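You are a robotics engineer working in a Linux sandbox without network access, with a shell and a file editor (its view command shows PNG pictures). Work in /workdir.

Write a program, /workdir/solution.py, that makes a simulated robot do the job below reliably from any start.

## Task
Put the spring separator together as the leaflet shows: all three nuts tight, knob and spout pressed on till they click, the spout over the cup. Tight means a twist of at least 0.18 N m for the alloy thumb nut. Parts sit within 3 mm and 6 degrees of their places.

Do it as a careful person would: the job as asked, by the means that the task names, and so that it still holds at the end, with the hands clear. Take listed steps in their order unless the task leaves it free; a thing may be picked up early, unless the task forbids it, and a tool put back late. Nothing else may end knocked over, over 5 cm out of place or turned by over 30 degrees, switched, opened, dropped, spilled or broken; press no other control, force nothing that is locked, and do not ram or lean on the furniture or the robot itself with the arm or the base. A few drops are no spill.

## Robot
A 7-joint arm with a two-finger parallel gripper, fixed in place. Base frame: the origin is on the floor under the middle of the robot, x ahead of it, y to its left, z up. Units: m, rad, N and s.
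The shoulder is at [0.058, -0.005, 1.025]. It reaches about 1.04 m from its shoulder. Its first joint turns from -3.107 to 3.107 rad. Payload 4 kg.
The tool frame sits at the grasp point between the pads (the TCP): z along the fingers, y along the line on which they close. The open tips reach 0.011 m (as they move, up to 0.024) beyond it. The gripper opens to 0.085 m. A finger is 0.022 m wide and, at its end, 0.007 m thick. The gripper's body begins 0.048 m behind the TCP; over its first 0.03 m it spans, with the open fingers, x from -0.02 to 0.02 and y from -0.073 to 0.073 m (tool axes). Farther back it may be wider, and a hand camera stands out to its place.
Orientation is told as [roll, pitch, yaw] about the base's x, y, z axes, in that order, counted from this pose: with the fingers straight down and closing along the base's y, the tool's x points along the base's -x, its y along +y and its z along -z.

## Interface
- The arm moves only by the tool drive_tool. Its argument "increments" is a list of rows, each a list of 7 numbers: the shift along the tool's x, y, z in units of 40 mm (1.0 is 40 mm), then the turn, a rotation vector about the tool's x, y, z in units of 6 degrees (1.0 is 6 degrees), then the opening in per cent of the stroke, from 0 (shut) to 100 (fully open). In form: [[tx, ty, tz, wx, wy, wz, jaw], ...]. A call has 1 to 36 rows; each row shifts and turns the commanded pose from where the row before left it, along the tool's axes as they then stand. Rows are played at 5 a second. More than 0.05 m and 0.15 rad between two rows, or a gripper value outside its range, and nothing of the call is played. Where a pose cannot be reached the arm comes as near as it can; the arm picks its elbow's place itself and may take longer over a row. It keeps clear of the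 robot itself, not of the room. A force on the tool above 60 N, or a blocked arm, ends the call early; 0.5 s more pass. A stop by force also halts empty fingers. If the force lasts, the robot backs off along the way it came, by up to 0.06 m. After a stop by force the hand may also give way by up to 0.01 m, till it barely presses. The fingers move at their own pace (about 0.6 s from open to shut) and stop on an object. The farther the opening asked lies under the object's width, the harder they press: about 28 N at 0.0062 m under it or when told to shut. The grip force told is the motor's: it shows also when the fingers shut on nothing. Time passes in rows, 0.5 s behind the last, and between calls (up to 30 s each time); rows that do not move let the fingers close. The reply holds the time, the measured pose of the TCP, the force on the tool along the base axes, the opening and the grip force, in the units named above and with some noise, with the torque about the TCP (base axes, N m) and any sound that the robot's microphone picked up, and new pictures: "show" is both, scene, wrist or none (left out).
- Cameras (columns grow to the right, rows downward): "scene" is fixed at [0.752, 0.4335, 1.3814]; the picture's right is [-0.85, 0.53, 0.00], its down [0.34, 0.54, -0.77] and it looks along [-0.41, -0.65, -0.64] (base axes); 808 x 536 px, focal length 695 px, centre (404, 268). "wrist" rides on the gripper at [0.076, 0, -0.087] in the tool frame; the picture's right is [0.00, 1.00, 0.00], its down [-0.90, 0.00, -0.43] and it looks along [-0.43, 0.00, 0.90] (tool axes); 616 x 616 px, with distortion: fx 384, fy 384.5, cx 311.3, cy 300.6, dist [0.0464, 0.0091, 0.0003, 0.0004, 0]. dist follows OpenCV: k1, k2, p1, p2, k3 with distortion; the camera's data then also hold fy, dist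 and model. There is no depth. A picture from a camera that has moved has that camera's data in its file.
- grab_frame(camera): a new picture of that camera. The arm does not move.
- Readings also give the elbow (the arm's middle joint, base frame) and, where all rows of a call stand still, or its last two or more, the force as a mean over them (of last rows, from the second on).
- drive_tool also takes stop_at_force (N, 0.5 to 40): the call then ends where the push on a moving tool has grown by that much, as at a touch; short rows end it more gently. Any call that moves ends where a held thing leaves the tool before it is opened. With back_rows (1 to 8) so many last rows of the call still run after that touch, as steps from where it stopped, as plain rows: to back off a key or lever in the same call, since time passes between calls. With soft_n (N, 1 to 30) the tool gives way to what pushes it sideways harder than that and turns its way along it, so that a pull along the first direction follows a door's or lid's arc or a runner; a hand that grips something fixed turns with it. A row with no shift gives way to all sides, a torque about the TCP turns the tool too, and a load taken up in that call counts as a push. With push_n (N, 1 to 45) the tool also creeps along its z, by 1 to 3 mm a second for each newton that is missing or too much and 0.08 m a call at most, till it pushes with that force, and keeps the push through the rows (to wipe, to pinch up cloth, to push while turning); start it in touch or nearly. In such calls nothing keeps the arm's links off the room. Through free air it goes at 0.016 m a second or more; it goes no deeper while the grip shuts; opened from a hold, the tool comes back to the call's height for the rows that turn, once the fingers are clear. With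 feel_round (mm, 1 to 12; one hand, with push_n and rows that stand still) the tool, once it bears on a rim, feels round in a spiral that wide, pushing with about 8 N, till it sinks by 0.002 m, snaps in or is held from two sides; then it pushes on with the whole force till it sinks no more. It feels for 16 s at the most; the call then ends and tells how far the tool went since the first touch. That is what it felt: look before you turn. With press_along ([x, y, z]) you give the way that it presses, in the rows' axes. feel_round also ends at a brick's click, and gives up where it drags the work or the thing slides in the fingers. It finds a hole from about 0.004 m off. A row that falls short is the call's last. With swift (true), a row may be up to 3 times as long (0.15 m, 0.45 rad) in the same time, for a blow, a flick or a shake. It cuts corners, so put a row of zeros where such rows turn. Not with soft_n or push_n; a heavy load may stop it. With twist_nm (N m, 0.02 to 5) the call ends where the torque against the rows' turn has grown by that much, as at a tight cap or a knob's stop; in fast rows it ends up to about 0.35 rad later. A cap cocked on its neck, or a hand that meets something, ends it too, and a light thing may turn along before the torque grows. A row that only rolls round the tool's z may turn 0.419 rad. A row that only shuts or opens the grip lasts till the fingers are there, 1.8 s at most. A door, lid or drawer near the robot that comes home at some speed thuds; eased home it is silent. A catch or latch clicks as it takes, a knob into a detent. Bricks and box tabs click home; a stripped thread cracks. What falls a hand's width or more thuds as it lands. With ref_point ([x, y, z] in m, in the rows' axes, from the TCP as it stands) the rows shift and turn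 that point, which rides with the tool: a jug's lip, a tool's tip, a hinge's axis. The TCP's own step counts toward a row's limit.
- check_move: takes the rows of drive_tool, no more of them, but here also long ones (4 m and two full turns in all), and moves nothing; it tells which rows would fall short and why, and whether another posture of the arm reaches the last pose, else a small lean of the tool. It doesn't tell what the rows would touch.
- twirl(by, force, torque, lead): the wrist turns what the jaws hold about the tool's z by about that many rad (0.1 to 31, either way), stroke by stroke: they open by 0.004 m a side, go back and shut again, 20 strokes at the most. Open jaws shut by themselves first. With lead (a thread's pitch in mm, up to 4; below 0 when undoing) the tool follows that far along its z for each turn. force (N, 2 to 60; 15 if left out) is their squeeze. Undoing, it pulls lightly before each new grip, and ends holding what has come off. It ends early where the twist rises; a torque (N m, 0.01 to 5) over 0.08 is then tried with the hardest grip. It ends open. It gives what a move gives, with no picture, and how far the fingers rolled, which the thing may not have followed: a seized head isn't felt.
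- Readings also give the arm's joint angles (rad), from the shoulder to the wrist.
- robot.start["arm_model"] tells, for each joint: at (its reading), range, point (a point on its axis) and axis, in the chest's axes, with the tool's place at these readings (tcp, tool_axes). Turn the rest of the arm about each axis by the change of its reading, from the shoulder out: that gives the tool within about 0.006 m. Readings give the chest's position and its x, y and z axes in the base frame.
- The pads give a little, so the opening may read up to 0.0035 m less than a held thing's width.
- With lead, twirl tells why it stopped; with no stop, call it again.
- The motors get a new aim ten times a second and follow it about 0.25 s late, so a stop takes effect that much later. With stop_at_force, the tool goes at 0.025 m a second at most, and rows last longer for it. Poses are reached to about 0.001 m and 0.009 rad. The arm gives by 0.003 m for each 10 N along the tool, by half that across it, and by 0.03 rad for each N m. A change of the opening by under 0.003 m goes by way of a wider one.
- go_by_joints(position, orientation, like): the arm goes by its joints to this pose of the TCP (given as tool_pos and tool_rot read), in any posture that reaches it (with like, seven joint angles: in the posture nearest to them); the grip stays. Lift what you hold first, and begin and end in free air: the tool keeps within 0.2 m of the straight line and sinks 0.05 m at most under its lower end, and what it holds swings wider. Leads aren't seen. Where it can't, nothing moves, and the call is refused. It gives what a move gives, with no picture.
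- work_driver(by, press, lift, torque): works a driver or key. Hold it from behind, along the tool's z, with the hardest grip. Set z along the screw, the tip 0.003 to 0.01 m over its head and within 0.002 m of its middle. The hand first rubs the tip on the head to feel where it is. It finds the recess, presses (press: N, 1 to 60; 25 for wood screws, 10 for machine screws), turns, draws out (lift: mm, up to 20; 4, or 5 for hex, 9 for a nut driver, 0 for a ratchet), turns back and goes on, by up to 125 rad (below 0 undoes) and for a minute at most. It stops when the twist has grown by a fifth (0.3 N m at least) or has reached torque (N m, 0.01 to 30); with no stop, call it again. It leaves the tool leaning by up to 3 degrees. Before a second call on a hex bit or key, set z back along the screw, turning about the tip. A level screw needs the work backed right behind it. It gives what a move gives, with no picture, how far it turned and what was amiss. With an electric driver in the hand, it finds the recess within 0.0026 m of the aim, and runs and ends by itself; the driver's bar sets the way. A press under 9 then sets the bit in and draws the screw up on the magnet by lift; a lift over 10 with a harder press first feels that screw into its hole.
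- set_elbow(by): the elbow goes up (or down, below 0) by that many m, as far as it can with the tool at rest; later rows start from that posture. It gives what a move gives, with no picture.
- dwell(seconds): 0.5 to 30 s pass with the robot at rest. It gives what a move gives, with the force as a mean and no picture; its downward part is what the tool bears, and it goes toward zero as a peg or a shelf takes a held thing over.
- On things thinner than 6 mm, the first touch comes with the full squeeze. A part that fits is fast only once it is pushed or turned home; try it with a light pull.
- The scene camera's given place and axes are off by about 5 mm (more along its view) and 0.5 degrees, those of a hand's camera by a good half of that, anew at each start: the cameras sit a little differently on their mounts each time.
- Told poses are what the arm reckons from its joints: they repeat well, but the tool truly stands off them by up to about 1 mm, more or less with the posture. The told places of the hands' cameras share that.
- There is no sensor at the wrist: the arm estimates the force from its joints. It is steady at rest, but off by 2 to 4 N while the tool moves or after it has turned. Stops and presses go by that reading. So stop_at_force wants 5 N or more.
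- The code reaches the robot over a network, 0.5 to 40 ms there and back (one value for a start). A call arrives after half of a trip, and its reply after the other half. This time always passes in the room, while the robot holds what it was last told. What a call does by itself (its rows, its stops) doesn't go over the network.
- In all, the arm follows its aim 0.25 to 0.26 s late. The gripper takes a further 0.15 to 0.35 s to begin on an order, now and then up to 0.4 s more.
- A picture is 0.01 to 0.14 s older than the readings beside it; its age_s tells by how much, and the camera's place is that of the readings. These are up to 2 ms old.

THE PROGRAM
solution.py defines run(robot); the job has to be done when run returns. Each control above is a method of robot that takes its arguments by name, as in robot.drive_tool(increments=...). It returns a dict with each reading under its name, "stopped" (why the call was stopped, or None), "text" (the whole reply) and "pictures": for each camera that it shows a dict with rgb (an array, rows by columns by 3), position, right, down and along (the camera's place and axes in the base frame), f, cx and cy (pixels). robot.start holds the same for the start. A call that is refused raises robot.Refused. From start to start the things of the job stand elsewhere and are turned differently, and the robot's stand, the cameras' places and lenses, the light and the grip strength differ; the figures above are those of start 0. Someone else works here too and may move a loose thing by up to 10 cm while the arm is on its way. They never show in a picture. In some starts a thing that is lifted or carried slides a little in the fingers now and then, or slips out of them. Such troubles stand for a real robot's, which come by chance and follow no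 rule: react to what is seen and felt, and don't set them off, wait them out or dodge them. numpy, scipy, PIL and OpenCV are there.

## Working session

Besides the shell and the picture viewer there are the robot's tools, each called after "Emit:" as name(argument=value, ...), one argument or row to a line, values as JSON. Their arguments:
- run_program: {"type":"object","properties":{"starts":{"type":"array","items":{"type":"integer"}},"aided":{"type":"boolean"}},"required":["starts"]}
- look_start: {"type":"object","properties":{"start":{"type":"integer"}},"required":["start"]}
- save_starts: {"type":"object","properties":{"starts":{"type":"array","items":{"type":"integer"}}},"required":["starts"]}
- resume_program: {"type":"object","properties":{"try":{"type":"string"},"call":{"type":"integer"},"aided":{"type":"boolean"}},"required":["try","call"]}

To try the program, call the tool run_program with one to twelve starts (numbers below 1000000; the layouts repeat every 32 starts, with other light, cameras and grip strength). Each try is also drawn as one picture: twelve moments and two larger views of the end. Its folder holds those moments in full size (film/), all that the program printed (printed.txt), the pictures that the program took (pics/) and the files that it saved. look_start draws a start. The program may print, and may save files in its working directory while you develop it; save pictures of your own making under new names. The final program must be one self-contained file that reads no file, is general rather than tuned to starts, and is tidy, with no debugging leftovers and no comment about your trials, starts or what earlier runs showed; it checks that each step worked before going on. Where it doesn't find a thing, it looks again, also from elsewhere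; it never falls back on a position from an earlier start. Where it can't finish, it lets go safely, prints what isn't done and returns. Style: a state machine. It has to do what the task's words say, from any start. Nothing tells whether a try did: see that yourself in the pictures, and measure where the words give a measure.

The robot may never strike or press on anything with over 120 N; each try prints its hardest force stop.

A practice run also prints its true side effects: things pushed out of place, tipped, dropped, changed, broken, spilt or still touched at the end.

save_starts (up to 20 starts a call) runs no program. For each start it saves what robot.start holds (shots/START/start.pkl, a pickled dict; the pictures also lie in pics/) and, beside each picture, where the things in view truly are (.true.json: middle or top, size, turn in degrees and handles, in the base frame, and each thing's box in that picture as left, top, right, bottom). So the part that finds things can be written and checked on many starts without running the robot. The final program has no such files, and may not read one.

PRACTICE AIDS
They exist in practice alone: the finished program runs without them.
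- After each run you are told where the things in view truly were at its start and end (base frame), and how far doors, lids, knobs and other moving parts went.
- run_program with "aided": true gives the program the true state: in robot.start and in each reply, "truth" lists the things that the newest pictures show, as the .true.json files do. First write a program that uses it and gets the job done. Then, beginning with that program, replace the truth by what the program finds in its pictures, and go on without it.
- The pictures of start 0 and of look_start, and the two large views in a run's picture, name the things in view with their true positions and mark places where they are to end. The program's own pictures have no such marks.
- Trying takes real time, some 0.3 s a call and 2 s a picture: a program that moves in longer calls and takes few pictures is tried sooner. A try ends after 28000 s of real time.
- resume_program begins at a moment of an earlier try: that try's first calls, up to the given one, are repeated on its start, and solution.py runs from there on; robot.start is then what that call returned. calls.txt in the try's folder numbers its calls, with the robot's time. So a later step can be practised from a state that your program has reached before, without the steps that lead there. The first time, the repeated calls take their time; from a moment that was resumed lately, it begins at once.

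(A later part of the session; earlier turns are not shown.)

```bash
cd /workdir; ls; wc -l src/*.py; cat src/50_job.py
```

```text
ALL
dev
mk.sh
pics
runs
shots
solution.py
src
start0
  189 src/10_geometry.py
  171 src/20_shapes.py
  240 src/30_vision.py
  145 src/40_arm.py
  580 src/50_job.py
 1325 total


# ---------------------------------------------------------------------------- the job

class State(Enum):
    FIND_BASE = auto()
    SURVEY = auto()
    LOCATE = auto()
    GRASP = auto()
    SET_DOWN = auto()
    CARRY = auto()
    INSERT = auto()
    RUN_DOWN = auto()
    TIGHTEN = auto()
    PRESS = auto()
    RELEASE = auto()
    INSPECT = auto()
    REGRIP = auto()
    RECOVER = auto()
    WITHDRAW = auto()
    DONE = auto()


@dataclass(eq=False)
class Step:
    """One part of the leaflet. Its lengths are in mm.

    seat: the part's place on the base.
    clear, snug, rest: the heights over the seat at which the part is free of the assembly,
    at which its close fit begins, and under which it must lie before it is fastened.
    pinch, width, headings: where the finger tips take it, how wide it is there, and from where.
    then: the state that fastens it. fetched: False where an earlier step has put it in place.
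    """
    label: str
    thing: Thing
    seat: tuple
    clear: float
    snug: float
    rest: float
    pinch: tuple
    width: float
    then: State = State.RELEASE
    headings: tuple = (0.0,)
    fetched: bool = True

    @property
    def opening(self):
        return (self.width + 11) * MM

    @property
    def most_lean(self):
        return 0 if self.thing is NUT else 0.7 if self.thing in IN_HOLDER else 0.4

    def seat_on(self, base):
        return base @ frame(np.array(self.seat) * MM)

    def grasps(self, slide=0.0):
        """The ways to take the part, the handiest first: (cost, lean, tool pose in its frame)."""
        back, ways = flat(z=-tip_depth(self.width * MM)), []
        for heading in self.headings:
            for lean in np.arange(-14, 15) * 0.06:
                tips = hand_pose(np.array(self.pinch) * MM + 0.011 * abs(np.sin(lean)) * UP, heading)
                poses = [tips @ frame((slide, 0, 0), (0, lean, 0))]
                if self.thing is SPOUT and lean:
                    poses.append(hand_pose(SPOUT_BACK, heading) @ frame(turn=(lean, 0, 0)) @ flat(z=0.016))
                cost = 0.025 * abs(lean) + 0.008 * abs(np.sin(heading))
                ways += [(cost, abs(lean), pose @ back) for pose in poses]
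        return sorted(ways, key=lambda way: way[0])


BOTH_WAYS = (0.0, np.pi)
STEPS = [
    Step("collar on the spindle", COLLAR, (0, 0, 62), 41, 30, 4, (0, 0, 1.8), 24),
    Step("rotor on the spindle", ROTOR, (0, 0, 72), 31, 20, 4, (0, 0, 11.3), 23),
    Step("nut on the spindle", NUT, (0, 0, 92), 11, 11, 9, (0, 0, 3), 26, State.TIGHTEN),
    Step("drum in its ring", DRUM, (0, 0, 62), 45, 7, 3.5, (0, 39.8, 45), 4, headings=BOTH_WAYS),
    Step("cover on the posts", COVER, (0, 0, 127), 19, 19, 3, (16, 0, 8.5), 32,
         headings=tuple(np.arange(24) * np.pi / 12)),
    # One post nut tightened alone would tip the cover, so the first waits for the second.
    Step("nut on the left post", NUT, (0, 60, 133), 13, 13, 10, (0, 0, 3), 26, State.RUN_DOWN),
    Step("nut on the right post", NUT, (0, -60, 133), 13, 13, 10, (0, 0, 3), 26, State.TIGHTEN),
    Step("left post nut tight", NUT, (0, 60, 133), 13, 13, 10, (0, 0, 3), 26, State.TIGHTEN,
         fetched=False),
    Step("cup in its ring", CUP, (-95, 0, 12), 8, 8, 3.5, (0, 0, 48), 52),
    Step("knob on its peg", KNOB, (-100, -53, 12), 12, 12, 5, (0, 0, 5), 22, State.PRESS),
    Step("spout in the cover", SPOUT, (-23, 0, 115), 12, 12, 5, (-6, 0, 33), 18, State.PRESS, BOTH_WAYS),
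    Step("funnel in the cover", FUNNEL, (16, 0, 129), 16, 16, 4, (0, 0, 44), 56)]

SPOUT_BACK = (-0.03, 0, 0.051)
IN_HOLDER = (SPOUT, FUNNEL)
SAFE_LEVEL = TABLE + 0.2
NUT_TORQUE, NUT_PITCH = 0.26, 1.0
FREE_THREAD = 34.0
TORQUE_REACHED = "rose to the torque"
TURN_STEP = np.pi / 12
SURE = 0.7
PATIENCE = 7


def best_of(options):
    """Of pairs (merit, choice), the one with the highest merit; (None, None) if none has any."""
    return max((option for option in options if option[0] is not None),
               key=lambda option: option[0], default=(None, None))


def symmetries(thing):
    return np.arange(0, 2 * np.pi - 1e-6, thing.period or TURN_STEP)


def at_least(pose, level):
    return raised(pose, max(0.0, level - pose[2, 3]))


class Job:
    """Each state is a method of the same name that gives the next state."""

    def __init__(self, robot):
        self.robot, self.arm = robot, Arm(robot)
        self.todo, self.mounted = list(STEPS), []
        self.base = self.leaflet = self.holder = None
        self.overview, self.loose = [], []
        self.part = self.grasp_pose = self.held = self.seat = self.seat_pose = None
        self.direct, self.fastened = True, False
        self.setbacks = 0

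    def run(self):
        state = State.FIND_BASE
        while state is not State.DONE:
            try:
                state = getattr(self, state.name.lower())()
            except (Trouble, self.robot.Refused) as trouble:
                print(f"{state.name.lower()}: {trouble}")
                self.setbacks += 1
                state = State.DONE if state is State.WITHDRAW else State.RECOVER
        print("Not done: " + ", ".join(step.label for step in self.todo) if self.todo
              else "The separator is put together.")

    @property
    def step(self):
        return self.todo[0]

    def first_state(self):
        """The state with which the step at hand begins."""
        if not self.todo:
            return State.WITHDRAW
        return State.LOCATE if self.step.fetched else State.REGRIP

    # ------------------------------------------------------------------------ what is where

    def assembly(self):
        """The base and what is mounted on it, as convex blocks in the room."""
        things = [(BASE, self.base)] + [(step.thing, step.seat_on(self.base)) for step in self.mounted]
        return [apply(pose, block) for thing, pose in things for block in thing.body]

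    def obstacles(self):
        points = self.assembly() + [ROBOT_COLUMN]
        points += [thing.points(pose) for thing, pose in self.loose if pose is not self.part]
        if self.leaflet is not None:
            points.append(LEAFLET.points(self.leaflet))
        if self.holder is not None:
            points.append(apply(self.holder, HOLDER_BODY))
        return np.vstack(points)

    def wanted(self, kind):
        return sum(step.thing is kind and step.fetched for step in self.todo)

    def places_of(self, kind):
        return [pose for thing, pose in self.loose if thing is kind]

    def is_plausible(self, thing, pose):
        if gap(pose, self.base) > 0.65:
            return False
        if self.leaflet is not None:
            x, y, _ = apply(inv(self.leaflet), pose[:3, 3])
            if x > 0 and abs(y) < 0.21 + x / 2:
                return False
        if thing is SPOUT:
            return any(gap(pose @ flat(0.075), funnel) < 0.02 for funnel in self.places_of(FUNNEL))
        return not (thing is KNOB and any(gap(pose, spout @ flat(x)) < 0.028
                                          for spout in self.places_of(SPOUT) for x in (0, -0.036, -0.072)))

    def take_stock(self, views, span):
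        """Notes the loose parts that these views show, and gives them as (thing, pose)."""
        views = [view.without(self.assembly(), frame()) for view in views]
        seen = []
        for kind in dict.fromkeys(step.thing for step in reversed(self.todo) if step.fetched):
            sightings = [sighting for view in views
                         for sighting in find(view, kind, view.on_level(view.lens[:2, 2], TABLE), span)]
            fresh = [pose for pose, quality in sorted(sightings, key=lambda sighting: -sighting[1])
                     if quality > SURE and self.is_plausible(kind, pose)]
            poses = []
            for pose in fresh + self.places_of(kind):
                if len(poses) < self.wanted(kind) and all(gap(pose, other) > 0.02 for other in poses):
                    poses.append(pose)
            self.loose = [entry for entry in self.loose if entry[0] is not kind]
            self.loose += [(kind, pose) for pose in poses]
            seen += [(kind, pose) for pose in poses if any(pose is new for new in fresh)]
            if kind is SPOUT and fresh:
                self.holder = fresh[0]
        return seen

    def look_for_base(self, views, near, span):
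        return best_of((quality, pose) for view in views for pose, quality in find(view, BASE, near, span)
                       if quality > 0.5)[1]

    # ------------------------------------------------------------------------ planning

    def best_turn(self, place, grasp, obstacles, least=0.002):
        """Of the alike ways for the part to stand at a place, the best for a grasp, with its merit."""
        poses = [place @ flat(yaw=yaw) for yaw in symmetries(self.step.thing)]
        return best_of((merit(pose @ grasp, self.step.opening, obstacles, least), pose) for pose in poses)

    def mounting_grasp(self):
        """The best tool pose to take the part so that the hand has room at its seat too, or None."""
        step, obstacles = self.step, self.obstacles()
        best, choice = -np.inf, None
        for cost, lean, grasp in step.grasps():
            if lean <= step.most_lean and 2 * AMPLE - cost > best:
                here, part = self.best_turn(self.part, grasp, obstacles)
                there = None if here is None else self.best_turn(step.seat_on(self.base), grasp, obstacles)[0]
                if there is not None and here + there - cost > best:
                    best, choice = here + there - cost, part @ grasp
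        return choice

    def fetching_grasp(self):
        """The best tool pose to take the part from an awkward spot, or None."""
        step, obstacles = self.step, self.obstacles()
        best, choice = -np.inf, None
        for slide in (0, 0.003, -0.003, 0.006, -0.006):
            for cost, _, grasp in step.grasps(slide):
                cost = cost / 2 + abs(slide)
                if step.thing not in IN_HOLDER and AMPLE - cost > best:
                    here, part = self.best_turn(self.part, grasp, obstacles, -0.002)
                    if here is not None and here - cost > best:
                        best, choice = here - cost, part @ grasp
        return choice

    def plan_grasp(self, places):
        """Picks one of these alike parts and a grasp, if it can be one that serves to mount it."""
        for self.direct, plan in ((True, self.mounting_grasp), (False, self.fetching_grasp)):
            for self.part in places:
                self.grasp_pose = plan()
                if self.grasp_pose is not None:
                    return
        raise Trouble(f"the hand cannot get at the {self.step.thing.name}")

    def free_places(self):
        """Poses on the open table at which the held part can be put down, the nearest first."""
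        thing, obstacles = self.step.thing, self.obstacles()
        spots = apply(self.base, corners(np.arange(-0.3, 0.15, 0.02), np.arange(-0.44, 0.4, 0.02), [0]))
        room = np.array([norm(obstacles[:, :2] - spot[:2], axis=1).min() for spot in spots]) - thing.radius
        worth = 8 * np.minimum(room, 0.06) - norm(spots[:, :2] - self.arm.pose[:2, 3], axis=1)
        yaws = yaw_of(self.base) + TURN_STEP * (np.arange(-8, 9) if thing is COVER else np.arange(24))
        for index in np.argsort(-worth):
            spot = spots[index]
            if (room[index] > 0.02 and 0.33 < norm(spot[:2] - SHOULDER[:2]) < 0.68
                    and any(bareness(view, spot, thing.radius + 0.025)[0] > 0.95 for view in self.overview)):
                poses = [flat(*spot, yaw) for yaw in yaws]
                _, pose = best_of((merit(pose @ inv(self.held), self.step.opening, obstacles), pose)
                                  for pose in poses)
                if pose is not None:
                    yield pose

    # ------------------------------------------------------------------------ moves

    def travel_level(self):
        hang = 0.025 if self.held is None else self.step.thing.points(self.held)[:, 2].max()
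        return SAFE_LEVEL + hang

    def rise(self):
        self.arm.move(raised(self.arm.aim, 0.03), stride=0.008)

    def unwind(self):
        """Brings the arm back into its plain posture, high over the table."""
        arm = self.arm
        high = leaned_into_reach(at_least(arm.pose, TABLE + 0.4))
        arm.aim = arm.pose
        arm.follow(arm.path(arm.pose, high, 0.02))
        arm.jump(high)

    def travel(self, goal):
        """Goes to the goal over all that stands on the table."""
        arm, level = self.arm, self.travel_level()
        if arm.aim[2, 3] < level - 0.005:
            arm.move(at_least(arm.aim, level))
        arm.move(at_least(goal, level))
        if arm.is_wound_up():
            self.unwind()
        if not arm.is_at(goal):
            arm.move(goal)

    def holds_part(self):
        return self.arm.jaw == 0 and abs(self.arm.width / MM - self.step.width) < min(4, self.step.width / 2)

    def check_hold(self):
        if not self.holds_part():
            raise Trouble(f"the {self.step.thing.name} is not in the fingers")

    def follow_part(self):
        """Looks whether the part has slid in the fingers, and if so, where it sits now."""
        self.check_hold()
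        thing, tool, view = self.step.thing, self.arm.pose, self.arm.look()
        pinch = tool @ flat(z=tip_depth(self.arm.width) - 0.005)
        _, unmoved = fit(view, thing, tool @ self.held, IN_FINGERS / 10, pinch, (2, 2), any_tone=True)
        slides = [pinch @ frame((0, 0, z), (0, tilt, 0)) @ inv(pinch)
                  for z in (0, 0.003, 0.006, 0.009) for tilt in (-0.2, -0.1, 0, 0.1, 0.2)]
        fits = [fit(view, thing, slide @ tool @ self.held, IN_FINGERS, pinch, (5, 3, 2), any_tone=True)
                for slide in slides if unmoved < 0.8]
        quality, pose = best_of((quality, pose) for pose, quality in fits if quality > max(unmoved + 0.2, SURE))
        if pose is not None:
            self.held = inv(tool) @ pose

    def height_over(self, place):
        return ((self.arm.pose @ self.held)[2, 3] - place[2, 3]) / MM

    def put(self, place, snug, rest):
        """Lowers the held part onto a place; where it lands on a rim, it feels for the way in."""
        arm = self.arm
        if not arm.lower((self.height_over(place) - snug - 2) * MM, stride=0.004):
            arm.settle(raised(place @ inv(self.held), (snug + 2) * MM), self.held[:3, 3])
            self.check_hold()
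            arm.lower((snug + 4) * MM)
        for spiral in (2, 3, 4, None):
            self.check_hold()
            if self.height_over(place) > rest:
                self.follow_part()
            if self.height_over(place) < rest or arm.clicked:
                return
            if spiral:
                arm.push(8, feel_round=spiral)
                arm.lower(max(self.height_over(place) + 1, 1) * MM)
        raise Trouble(f"the {self.step.thing.name} does not go into its place")

    def turn_nut(self, angle):
        """Turns the nut by this angle or till it stops, and gives the reason of a stop.
        Between spells the finger tips are centred anew, clear of what lies under the nut."""
        arm, spell = self.arm, 6.3
        middle = raised(self.seat, 0.007 + tip_depth(self.step.width * MM))[:3, 3]
        for _ in range(8):
            stop, rolled = arm.twirl(min(angle, spell), NUT_TORQUE, NUT_PITCH)
            off_end = -np.clip(arm.joints[6], -0.8, 0.8)
            arm.follow([hand_pose(middle, yaw_of(arm.pose) + turn) for turn in np.linspace(0, off_end, 8)])
            angle, spell = angle - rolled, 12.5
            if stop or angle < 1:
                break
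        return stop

    def let_go(self):
        arm = self.arm
        arm.grip(max(arm.jaw, self.step.opening))
        self.held = None
        self.rise()

    # ------------------------------------------------------------------------ the states

    def find_base(self):
        """Finds the base from outside, else by looking round, and then from above."""
        arm = self.arm
        arm.jaw = STROKE
        around = [np.array([0.58 * np.cos(a), 0.58 * np.sin(a), TABLE]) for a in (0, 0.7, -0.7, 1.4, -1.4)]
        spots = blue_spots(arm.look_from_outside())[:2] + around
        for spot in spots:
            spot = np.array([spot[0], spot[1], TABLE])
            arm.jump(watching(spot, bearing(spot)))
            arm.grip(STROKE)
            view = arm.look()
            self.base = self.look_for_base([view], spot, 0.35)
            if self.base is not None:
                beside = view.project(apply(self.base, BASE.around[:, :3]))
                colours = sample(view.colours, beside)[sample(view.clear, beside) > 0.99]
                arm.table_tint = (view.table + np.median(colours, axis=0))[:2]
                return State.SURVEY
        raise Trouble("the base is not to be seen")

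    def survey(self):
        """Looks over the table round the base, measures the base closely, and notes all parts."""
        arm, views, tools = self.arm, [], []
        arm.jaw = STROKE
        sway = 0.04 * np.array([np.sin(2 * self.setbacks), np.sin(3 * self.setbacks), 0])
        poses = [watching(apply(self.base, (x, y, 0) + sway), yaw_of(self.base), lean=lean)
                 for x, y, lean in ((-0.13, 0.16, 0.3), (0.13, 0.16, 0.45),
                                    (0.13, -0.22, 0.45), (-0.13, -0.24, 0.3))]
        over = apply(self.base, (-0.02, 0, 0.23 if self.mounted else 0.185))
        poses += [hand_pose(over, bearing(over) + twist) @ flat(-0.02, side)
                  for twist, side in ((-2.3, 0.05), (-0.8, -0.05), (0.8, 0.05), (2.3, -0.05))]
        for pose in poses:
            self.travel(pose) if len(views) in (0, 4) else arm.move(pose)
            views.append(arm.look())
            tools.append(arm.pose)
        hiding = self.assembly()[len(BASE.body):]
        plain = [view.without(hiding, frame()) for view in views]
        rough = self.look_for_base(plain[:4], self.base[:3, 3], 0.12) if self.overview else None
        base, mount, quality = calibrate(plain, tools, self.base if rough is None else rough, arm.mount)
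        if quality < 0.5:
            self.base = self.base if self.overview else None
            raise Trouble("the base is not where it was")
        if not self.mounted or norm(BASE.points(base) - BASE.points(self.base), axis=1).mean() > 0.0007:
            if self.seat is not None:
                self.seat, self.seat_pose = (base @ inv(self.base) @ pose for pose in (self.seat, self.seat_pose))
            self.base, arm.mount = base, mount
        for view, tool in zip(views, tools):
            view.camera = tool @ arm.mount
        self.overview = views[:4]
        leaflets = patches(self.overview, LEAFLET, apply(self.base, (0.22, 0, 0)), 0.2,
                           yaw_of(self.base) + np.arange(-0.6, 0.6, 0.02), 1)
        self.leaflet = leaflets[0] if leaflets else None
        self.loose = []
        self.take_stock(self.overview, 0.4)
        missing = len(self.places_of(self.step.thing)) < self.wanted(self.step.thing)
        return State.INSPECT if missing and self.seat is not None else self.first_state()

    def locate(self):
        """Brings the hand over the next part, till a close view shows it where the plan has it."""
        thing, arm = self.step.thing, self.arm
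        places = self.places_of(thing)
        if not places:
            raise Trouble(f"the {thing.name} is not to be seen")
        self.plan_grasp(sorted(places, key=lambda pose: gap(pose, self.base)))
        for _ in range(4):
            hover = raised(self.grasp_pose, 0.08)
            arm.jaw = max(self.step.opening, 0.06)
            self.travel(hover)
            places = [pose for kind, pose in self.take_stock([arm.look()], 0.16) if kind is thing]
            if not places:
                self.loose = []
                raise Trouble(f"the {thing.name} is not where it was")
            self.plan_grasp([min(places, key=lambda pose: gap(pose, self.part))])
            change = inv(hover) @ raised(self.grasp_pose, 0.08)
            if norm(change[:3, 3]) < 0.015 and norm(turn_of(change)) < 0.4:
                return State.GRASP
        raise Trouble(f"the {thing.name} does not stay in one place")

    def grasp(self):
        """Lowers the open fingers round the part, looks that it is still there, and takes it."""
        step, arm = self.step, self.arm
        self.seat, self.fastened, arm.clicked = None, False, False
        arm.jaw = step.opening
        arm.move(raised(self.grasp_pose, 0.07), raised(self.grasp_pose, 0.04), stride=0.015)
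        arm.settle(raised(self.grasp_pose, 0.04), tolerance=0.001)
        if arm.lower(0.04, stride=0.005) and arm.pose[2, 3] > self.grasp_pose[2, 3] + 0.002:
            raise Trouble(f"the fingers met something over the {step.thing.name}")
        arm.settle(self.grasp_pose, tolerance=0.0006)
        pose, quality = fit(arm.look(), step.thing, self.part, reaches=(8, 4, 2))
        if quality < 0.5 or gap(pose, self.part) > 0.003:
            raise Trouble(f"the {step.thing.name} is not between the fingers")
        arm.grip(0)
        self.check_hold()
        self.loose = [entry for entry in self.loose if entry[1] is not self.part]
        sideways = arm.pose[:3, 1] @ (arm.pose[:3, 3] - self.grasp_pose[:3, 3])
        self.held = flat(y=sideways) @ inv(arm.pose) @ self.part
        self.rise()
        self.check_hold()
        return State.CARRY if self.direct else State.SET_DOWN

    def set_down(self):
        """Puts the held part where it can be taken anew: in its holder, or on the open table."""
        thing, arm = self.step.thing, self.arm
        for place in [self.part] if thing in IN_HOLDER else islice(self.free_places(), 0, 40, 8):
            self.travel(raised(place @ inv(self.held), 0.15))
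            self.check_hold()
            view = arm.look().without(thing.body, arm.pose @ self.held)
            if thing in IN_HOLDER or bareness(view, place[:3, 3], thing.radius + 0.01)[1] < 0.1:
                break
        else:
            raise Trouble(f"there is no room to put the {thing.name} down")
        arm.move(raised(place @ inv(self.held), 0.03))
        self.put(place, 12, 8)
        self.let_go()
        self.loose.append((thing, place))
        self.setbacks += 1
        if self.setbacks > PATIENCE:
            return State.WITHDRAW
        return State.LOCATE if self.seat is None else State.SURVEY

    def carry(self):
        """Brings the part over its seat, and looks how it sits in the fingers."""
        step = self.step
        _, self.seat = self.best_turn(step.seat_on(self.base), inv(self.held), self.obstacles(), -0.002)
        if self.seat is None:
            raise Trouble(f"the hand has no room to mount the {step.thing.name}")
        self.seat_pose = self.seat @ inv(self.held)
        self.travel(raised(self.seat_pose, (step.clear + 14) * MM))
        self.follow_part()
        self.arm.move(raised(self.seat @ inv(self.held), (step.clear + 8) * MM), stride=0.005)
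        return State.INSERT

    def insert(self):
        self.put(self.seat, self.step.snug, self.step.rest)
        self.held = None
        return self.step.then

    def run_down(self):
        """Turns the nut down till it is just short of bearing."""
        stop = self.turn_nut(FREE_THREAD)
        self.fastened = not stop or TORQUE_REACHED in stop
        return State.RELEASE

    def tighten(self):
        """Turns the nut till the wrist feels the torque."""
        self.fastened = TORQUE_REACHED in (self.turn_nut(2 * FREE_THREAD) or "")
        return State.RELEASE

    def press(self):
        """Presses the part on, harder each time, till it clicks."""
        for force in (8, 14, 20):
            if not self.arm.clicked:
                self.arm.push(force)
        return State.RELEASE

    def release(self):
        self.let_go()
        return State.INSPECT

    def inspect(self):
        """Looks whether the part is on its seat; if it is also fastened, its step is done."""
        step, arm = self.step, self.arm
        arm.jaw = max(step.opening, 0.06)
        for height, turn in ((0.07, 0), (0.12, -0.8 * np.sign(lean_and_twist(self.seat_pose)[1]))):
            goal = turned(raised(self.seat_pose, height), turn * UP)
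            self.travel(goal) if turn or gap(goal, arm.pose) > 0.01 else arm.move(goal)
            pose, quality = fit(arm.look(), step.thing, self.seat, STANDING / 10, reaches=(4, 2), any_tone=True)
            if quality > 0.5 and gap(pose, self.seat) < 0.0025:
                break
        else:
            raise Trouble(f"the {step.thing.name} is not on its seat")
        if not {State.RELEASE: True, State.PRESS: arm.clicked}.get(step.then, self.fastened):
            self.setbacks += 1
            return State.REGRIP if self.setbacks <= PATIENCE else State.WITHDRAW
        print(f"done: {step.label}")
        self.mounted.append(self.todo.pop(0))
        shifted = step.thing is NUT and gap(pose, self.seat) > 0.0012
        self.seat, self.fastened, self.setbacks = None, False, 0
        return State.SURVEY if shifted else self.first_state()

    def regrip(self):
        """Takes hold of a part that is on its seat but not yet fastened."""
        step, arm = self.step, self.arm
        self.seat = self.part = step.seat_on(self.base)
        self.seat_pose = self.mounting_grasp()
        if self.seat_pose is None:
            self.seat = None
            raise Trouble(f"the hand cannot get at the {step.thing.name}")
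        arm.jaw = step.opening
        self.travel(raised(self.seat_pose, 0.04))
        arm.lower(0.036, stride=0.005)
        arm.settle(raised(self.seat_pose, 0.004), tolerance=0.0005)
        arm.grip(0)
        self.check_hold()
        return step.then

    def recover(self):
        """Frees the hand and starts the step anew, or gives up after too many setbacks."""
        holding, lost = self.held is not None and self.holds_part(), self.held is not None
        if self.setbacks > PATIENCE + holding:
            return State.WITHDRAW
        if self.base is None:
            return State.FIND_BASE
        if self.arm.is_wound_up():
            self.unwind()
        if holding:
            self.rise()
            return State.SET_DOWN
        self.let_go()
        if lost and self.seat is not None:
            return State.INSPECT
        known = len(self.places_of(self.step.thing))
        return State.LOCATE if 0 < known == self.wanted(self.step.thing) else State.SURVEY

    def withdraw(self):
        """Lays down what the hand may still hold, and lifts it clear of everything."""
        arm = self.arm
        if self.held is not None:
            arm.lower(arm.pose[2, 3] - TABLE - 0.025, stride=0.004)
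            self.let_go()
        arm.move(at_least(arm.aim, SAFE_LEVEL + 0.12))
        return State.DONE


def run(robot):
    Job(robot).run()
```

```bash
cd /workdir; cat src/30_vision.py
```

```text
# ---------------------------------------------------------------------------- vision

def sample(image, pixels):
    """The image's values at these pixels, zero outside it."""
    spots = np.clip(pixels, -9, 9999).astype(np.float32).reshape(len(pixels), -1, 2)
    return cv2.remap(image, spots, None, cv2.INTER_LINEAR).reshape(pixels.shape[:-1] + image.shape[2:])


class View:
    """One picture with its camera.

    clear: 1 where nothing known stands in the way.
    colours: as in Thing.colour. tones: coolness and lightness, which are 0 and 1 on the table.
    """

    def __init__(self, picture, camera, table_tint=None):
        self.camera = camera
        self.lens = np.array([[picture["f"], 0, picture["cx"]],
                              [0, picture.get("fy", picture["f"]), picture["cy"]], [0, 0, 1.0]])
        self.distortion = np.array(picture.get("dist", np.zeros(5)), float)
        self.rgb = np.asarray(picture["rgb"], np.float32)
        self.clear = np.zeros(self.rgb.shape[:2], np.float32)
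        self.clear[3:-3, 3:-3] = 1
        red, green, blue = np.moveaxis(np.log(cv2.blur(self.rgb, (3, 3)) + 8), 2, 0)
        colours = np.dstack([red - green, blue - green, green])
        some = colours[::4, ::4].reshape(-1, 3)
        if table_tint is not None:
            apart = norm(some[:, :2] - table_tint, axis=1)
            some = some[apart <= max(0.06, np.percentile(apart, 3))]
        self.table = np.median(some, axis=0)
        self.colours = colours - self.table
        even = (self.rgb + 8) / np.exp(self.table[2] + np.insert(self.table[:2], 1, 0))
        self.tones = np.dstack([even[..., 2] - even[..., 0], even.mean(axis=2)])

    @property
    def eye(self):
        return self.camera[:3, 3]

    def project(self, points):
        local = (np.asarray(points) - self.eye) @ self.camera[:3, :3]
        depth = np.maximum(local[..., 2], 0.01)
        x, y = np.clip(local[..., 0] / depth, -4, 4), np.clip(local[..., 1] / depth, -4, 4)
        k1, k2, p1, p2, k3 = self.distortion
        r2 = x * x + y * y
        gain = 1 + r2 * (k1 + r2 * (k2 + r2 * k3))
        bent = np.stack([x * gain + 2 * p1 * x * y + p2 * (r2 + 2 * x * x),
                         y * gain + 2 * p2 * x * y + p1 * (r2 + 2 * y * y)], axis=-1)
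        return bent * np.diag(self.lens)[:2] + self.lens[:2, 2]

    def on_level(self, pixel, z):
        """Where the ray of a pixel meets the level z."""
        x, y = cv2.undistortPoints(np.array([[pixel]], float), self.lens, self.distortion)[0, 0]
        ray = self.camera[:3, :3] @ (x, y, 1.0)
        return self.eye + ray * (z - self.eye[2]) / min(ray[2], -0.05)

    def without(self, blocks, pose):
        """The view with what these convex blocks cover left out."""
        view = copy(self)
        view.clear = self.clear.copy()
        for block in blocks:
            hull = cv2.convexHull(self.project(apply(pose, block)).round().astype(np.int32))
            cv2.fillConvexPoly(view.clear, hull, 0)
            cv2.polylines(view.clear, [hull], True, 0, 5)
        return view

    def shows(self, colour):
        low, high = np.array(colour, float).T
        return cv2.inRange(self.colours, low, high) * self.clear / 255

    def outline(self, thing, pose):
        return thing.outline(apply(inv(pose), self.eye))

    def trace(self, outline, pose):
        """The pixels of an outline, and there the directions along it and to its right."""
        pixels = self.project(apply(pose, outline[:, :3]))
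        along = unit(self.project(apply(pose, outline[:, :3] + 1e-4 * outline[:, 3:6])) - pixels)
        return pixels, along, np.c_[-along[:, 1], along[:, 0]]


class Match:
    """For each point of a thing's outline, the sharpest edge of its tone within reach (pixels)."""

    def __init__(self, view, thing, pose, reach, any_tone=False):
        outline = view.outline(thing, pose)
        pixels, along, across = view.trace(outline, pose)
        shifts = np.arange(-reach - 1, reach + 1.01, 0.25)
        spots = (pixels[:, None, None] + shifts[:, None, None] * across[:, None, None]
                 + np.arange(-1.5, 2)[:, None] * along[:, None, None])
        profile = sample(view.tones, spots).mean(axis=2)
        fall = profile[:, :-8] - profile[:, 8:]
        fall = norm(fall * (1, 0.5), axis=2) if any_tone else np.sum(fall * outline[:, None, 6:], axis=2)
        peak = fall.argmax(axis=1)
        inner = np.clip(peak, 1, fall.shape[1] - 2)
        before, top, after = (fall[np.arange(len(peak)), inner + k] for k in (-1, 0, 1))
        fraction = 0.5 * (before - after) / np.minimum(before - 2 * top + after, -1e-6)
        shift = shifts[inner + 4] + 0.25 * np.clip(fraction, -1, 1)
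        visible = sample(view.clear, pixels) > 0.99
        found = visible & (peak == inner) & (top > 0.025)
        self.view, self.visible = view, visible.sum()
        self.points, self.across = outline[found, :3], across[found]
        self.pixels = (pixels + shift[:, None] * across)[found]

    def misfit(self, pose):
        return np.sum((self.view.project(apply(pose, self.points)) - self.pixels) * self.across, axis=1)


def share(matches, pose):
    """The share of the visible outline that lies on its edges."""
    return (sum(np.sum(np.abs(match.misfit(pose)) < 1.2) for match in matches)
            / max(sum(match.visible for match in matches), 30))


def solve(residuals, spreads):
    """The change that makes the residuals small; each number is expected within its spread."""
    return least_squares(lambda change: np.r_[residuals(change), 0.3 * change / spreads],
                         np.zeros(len(spreads)), x_scale=MM, loss="soft_l1", f_scale=0.3, max_nfev=25).x


STANDING = np.array([0.01, 0.01, 0, 0, 0, 0.1])
IN_FINGERS = np.array([0, 0.0005, 0.003, 0, 0.05, 0])


def fit(view, thing, pose, freedom=STANDING, axes=None, reaches=(3, 2), any_tone=False):
    """Fits a thing to its edges. Gives its pose and the share of its outline that agrees.

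    freedom: how far it may shift along, and turn about, its own axes or those of the pose `axes`.
    """
    def moved(change):
        full = np.zeros(6)
        full[freedom > 0] = change
        pivot = pose if axes is None else axes
        return pivot @ frame(full[:3], full[3:]) @ inv(pivot) @ pose

    if axes is None and not thing.period:
        freedom = freedom * (1, 1, 1, 1, 1, 0)
    for reach in reaches:
        match = Match(view, thing, pose, reach, any_tone)
        pose = moved(solve(lambda change: match.misfit(moved(change)), freedom[freedom > 0]))
    return pose, share([match], pose)


def snap(view, thing, poses, spread):
    """Of these poses, each shifted by up to `spread` on its level, the one best on its edges."""
    middle = thing.points(poses[0]).mean(axis=0)
    reach = int(spread * view.lens[0, 0] / norm(middle - view.eye)) + 1
    steps = np.linspace(-reach, reach, min(2 * reach + 1, 25))
    shifts = corners(steps, steps, [0])[:, :2]
    tones, best = cv2.blur(view.tones, (2, 2)), []
    for pose in poses:
        outline = view.outline(thing, pose)
        pixels, _, across = view.trace(outline, pose)
        spots = pixels + shifts[:, None] + 0.5
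        fall = sample(tones, spots - 1.3 * across) - sample(tones, spots + 1.3 * across)
        fall = np.tanh(np.sum(fall * outline[:, 6:], axis=2) / 0.1)
        scores = np.mean(fall * sample(view.clear, spots), axis=1)
        best.append((scores.max(), pose, shifts[scores.argmax()]))
    _, pose, shift = max(best, key=lambda entry: entry[0])
    return frame(view.on_level(view.project(middle) + shift, middle[2]) - middle) @ pose


def patches(views, thing, middle, span, yaws, count):
    """Poses within `span` of the middle where the thing's colour lies amid the table's."""
    step, half_side = 0.003, span + norm(thing.around[:, :2], axis=1).max()
    ticks = np.arange(-half_side, half_side, step)
    grid = np.dstack([*np.meshgrid(middle[0] + ticks, middle[1] + ticks),
                      np.full((len(ticks),) * 2, TABLE + thing.skin[0, 2])])
    layers = sum(sample(np.dstack([view.shows(thing.colour), view.shows(TABLE_COLOUR), view.clear]),
                        view.project(grid)) for view in views)
    own, table = (layers[..., k] / np.maximum(layers[..., 2], 1) for k in (0, 1))

    def mean_on(layer, curve, yaw):
        cells = np.round(apply(flat(yaw=yaw), curve[:, :3])[:, :2] / step).astype(int)
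        half = np.abs(cells).max()
        kernel = np.zeros((2 * half + 1,) * 2, np.float32)
        np.add.at(kernel, (cells[:, 1] + half, cells[:, 0] + half), 1 / len(cells))
        return cv2.filter2D(layer, -1, kernel, borderType=cv2.BORDER_CONSTANT)

    scores = np.array([mean_on(own, thing.skin, yaw) ** 2 * mean_on(1 + table - own, thing.around, yaw)
                       for yaw in yaws])
    best = scores.max(axis=0) * (norm(grid[..., :2] - middle[:2], axis=2) < span)
    poses = []
    while len(poses) < count and best.max() > 0.35:
        row, col = np.unravel_index(best.argmax(), best.shape)
        poses.append(flat(*grid[row, col, :2], TABLE, yaws[scores[:, row, col].argmax()]))
        cv2.circle(best, (int(col), int(row)), 7, 0, -1)
    return poses


def find(view, thing, middle, span):
    """Where the thing may stand on the table: (pose, share of its outline seen), the best first."""
    near = np.arange(-3, 4) * np.pi / 60
    choices = [near, near + np.pi] if thing.period > np.pi else [thing.yaws(np.pi / 60)]
    sightings = []
    for patch in patches([view], thing, middle, span, thing.yaws(np.pi / 18), 6):
        pivot = apply(patch, thing.skin[:, :3].mean(axis=0))
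        for turns in choices:
            rough = snap(view, thing, [turned(patch, yaw * UP, pivot) for yaw in turns], 0.012)
            pose, quality = fit(view, thing, rough)
            in_view = sample(view.clear, view.project(thing.points(pose))).mean()
            sightings.append((pose, quality * min(1, in_view / 0.7)))
    return sorted(sightings, key=lambda sighting: -sighting[1])


def bareness(view, spot, radius):
    """The shares of a disc on the table in which the view shows the table, and something else."""
    disc = np.vstack([ring(part * radius / MM, 0)[:, :3] for part in (0.3, 0.65, 1)]) + spot
    table, clear = (sample(layer, view.project(disc)).mean() for layer in (view.shows(TABLE_COLOUR), view.clear))
    return table, clear - table


def blue_spots(view):
    """Where the large blue patches of a view lie over the table, the largest first."""
    mask = (view.colours[..., 1] - view.colours[..., 0] > 0.34) * view.clear
    mask = cv2.morphologyEx(mask.astype(np.uint8), cv2.MORPH_CLOSE, np.ones((7, 7), np.uint8))
    _, _, stats, middles = cv2.connectedComponentsWithStats(mask)
    areas = stats[:, cv2.CC_STAT_AREA]
    spots = [view.on_level(middles[label], TABLE + 0.04)
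             for label in 1 + np.argsort(-areas[1:]) if areas[label] > 1000]
    return [spot for spot in spots if 0.25 < norm(spot[:2]) < 1.0]


def calibrate(views, tools, base, mount):
    """Fits the base's pose and the wrist camera's mount to views taken from these tool poses."""
    def place_cameras(change):
        for view, tool in zip(views, tools):
            view.camera = tool @ mount @ frame(change[:3], change[3:])

    def residuals(change):
        place_cameras(change[3:])
        moved = base @ flat(change[0], change[1], 0, change[2])
        return np.concatenate([match.misfit(moved) for match in matches])

    for reach in (12, 8, 5, 3, 2):
        matches = [Match(view, BASE, base, reach) for view in views]
        best = solve(residuals, np.full(9, 0.01))
        base, mount = base @ flat(best[0], best[1], 0, best[2]), mount @ frame(best[3:6], best[6:])
        place_cameras(np.zeros(6))
    return base, mount, share(matches, base)
```

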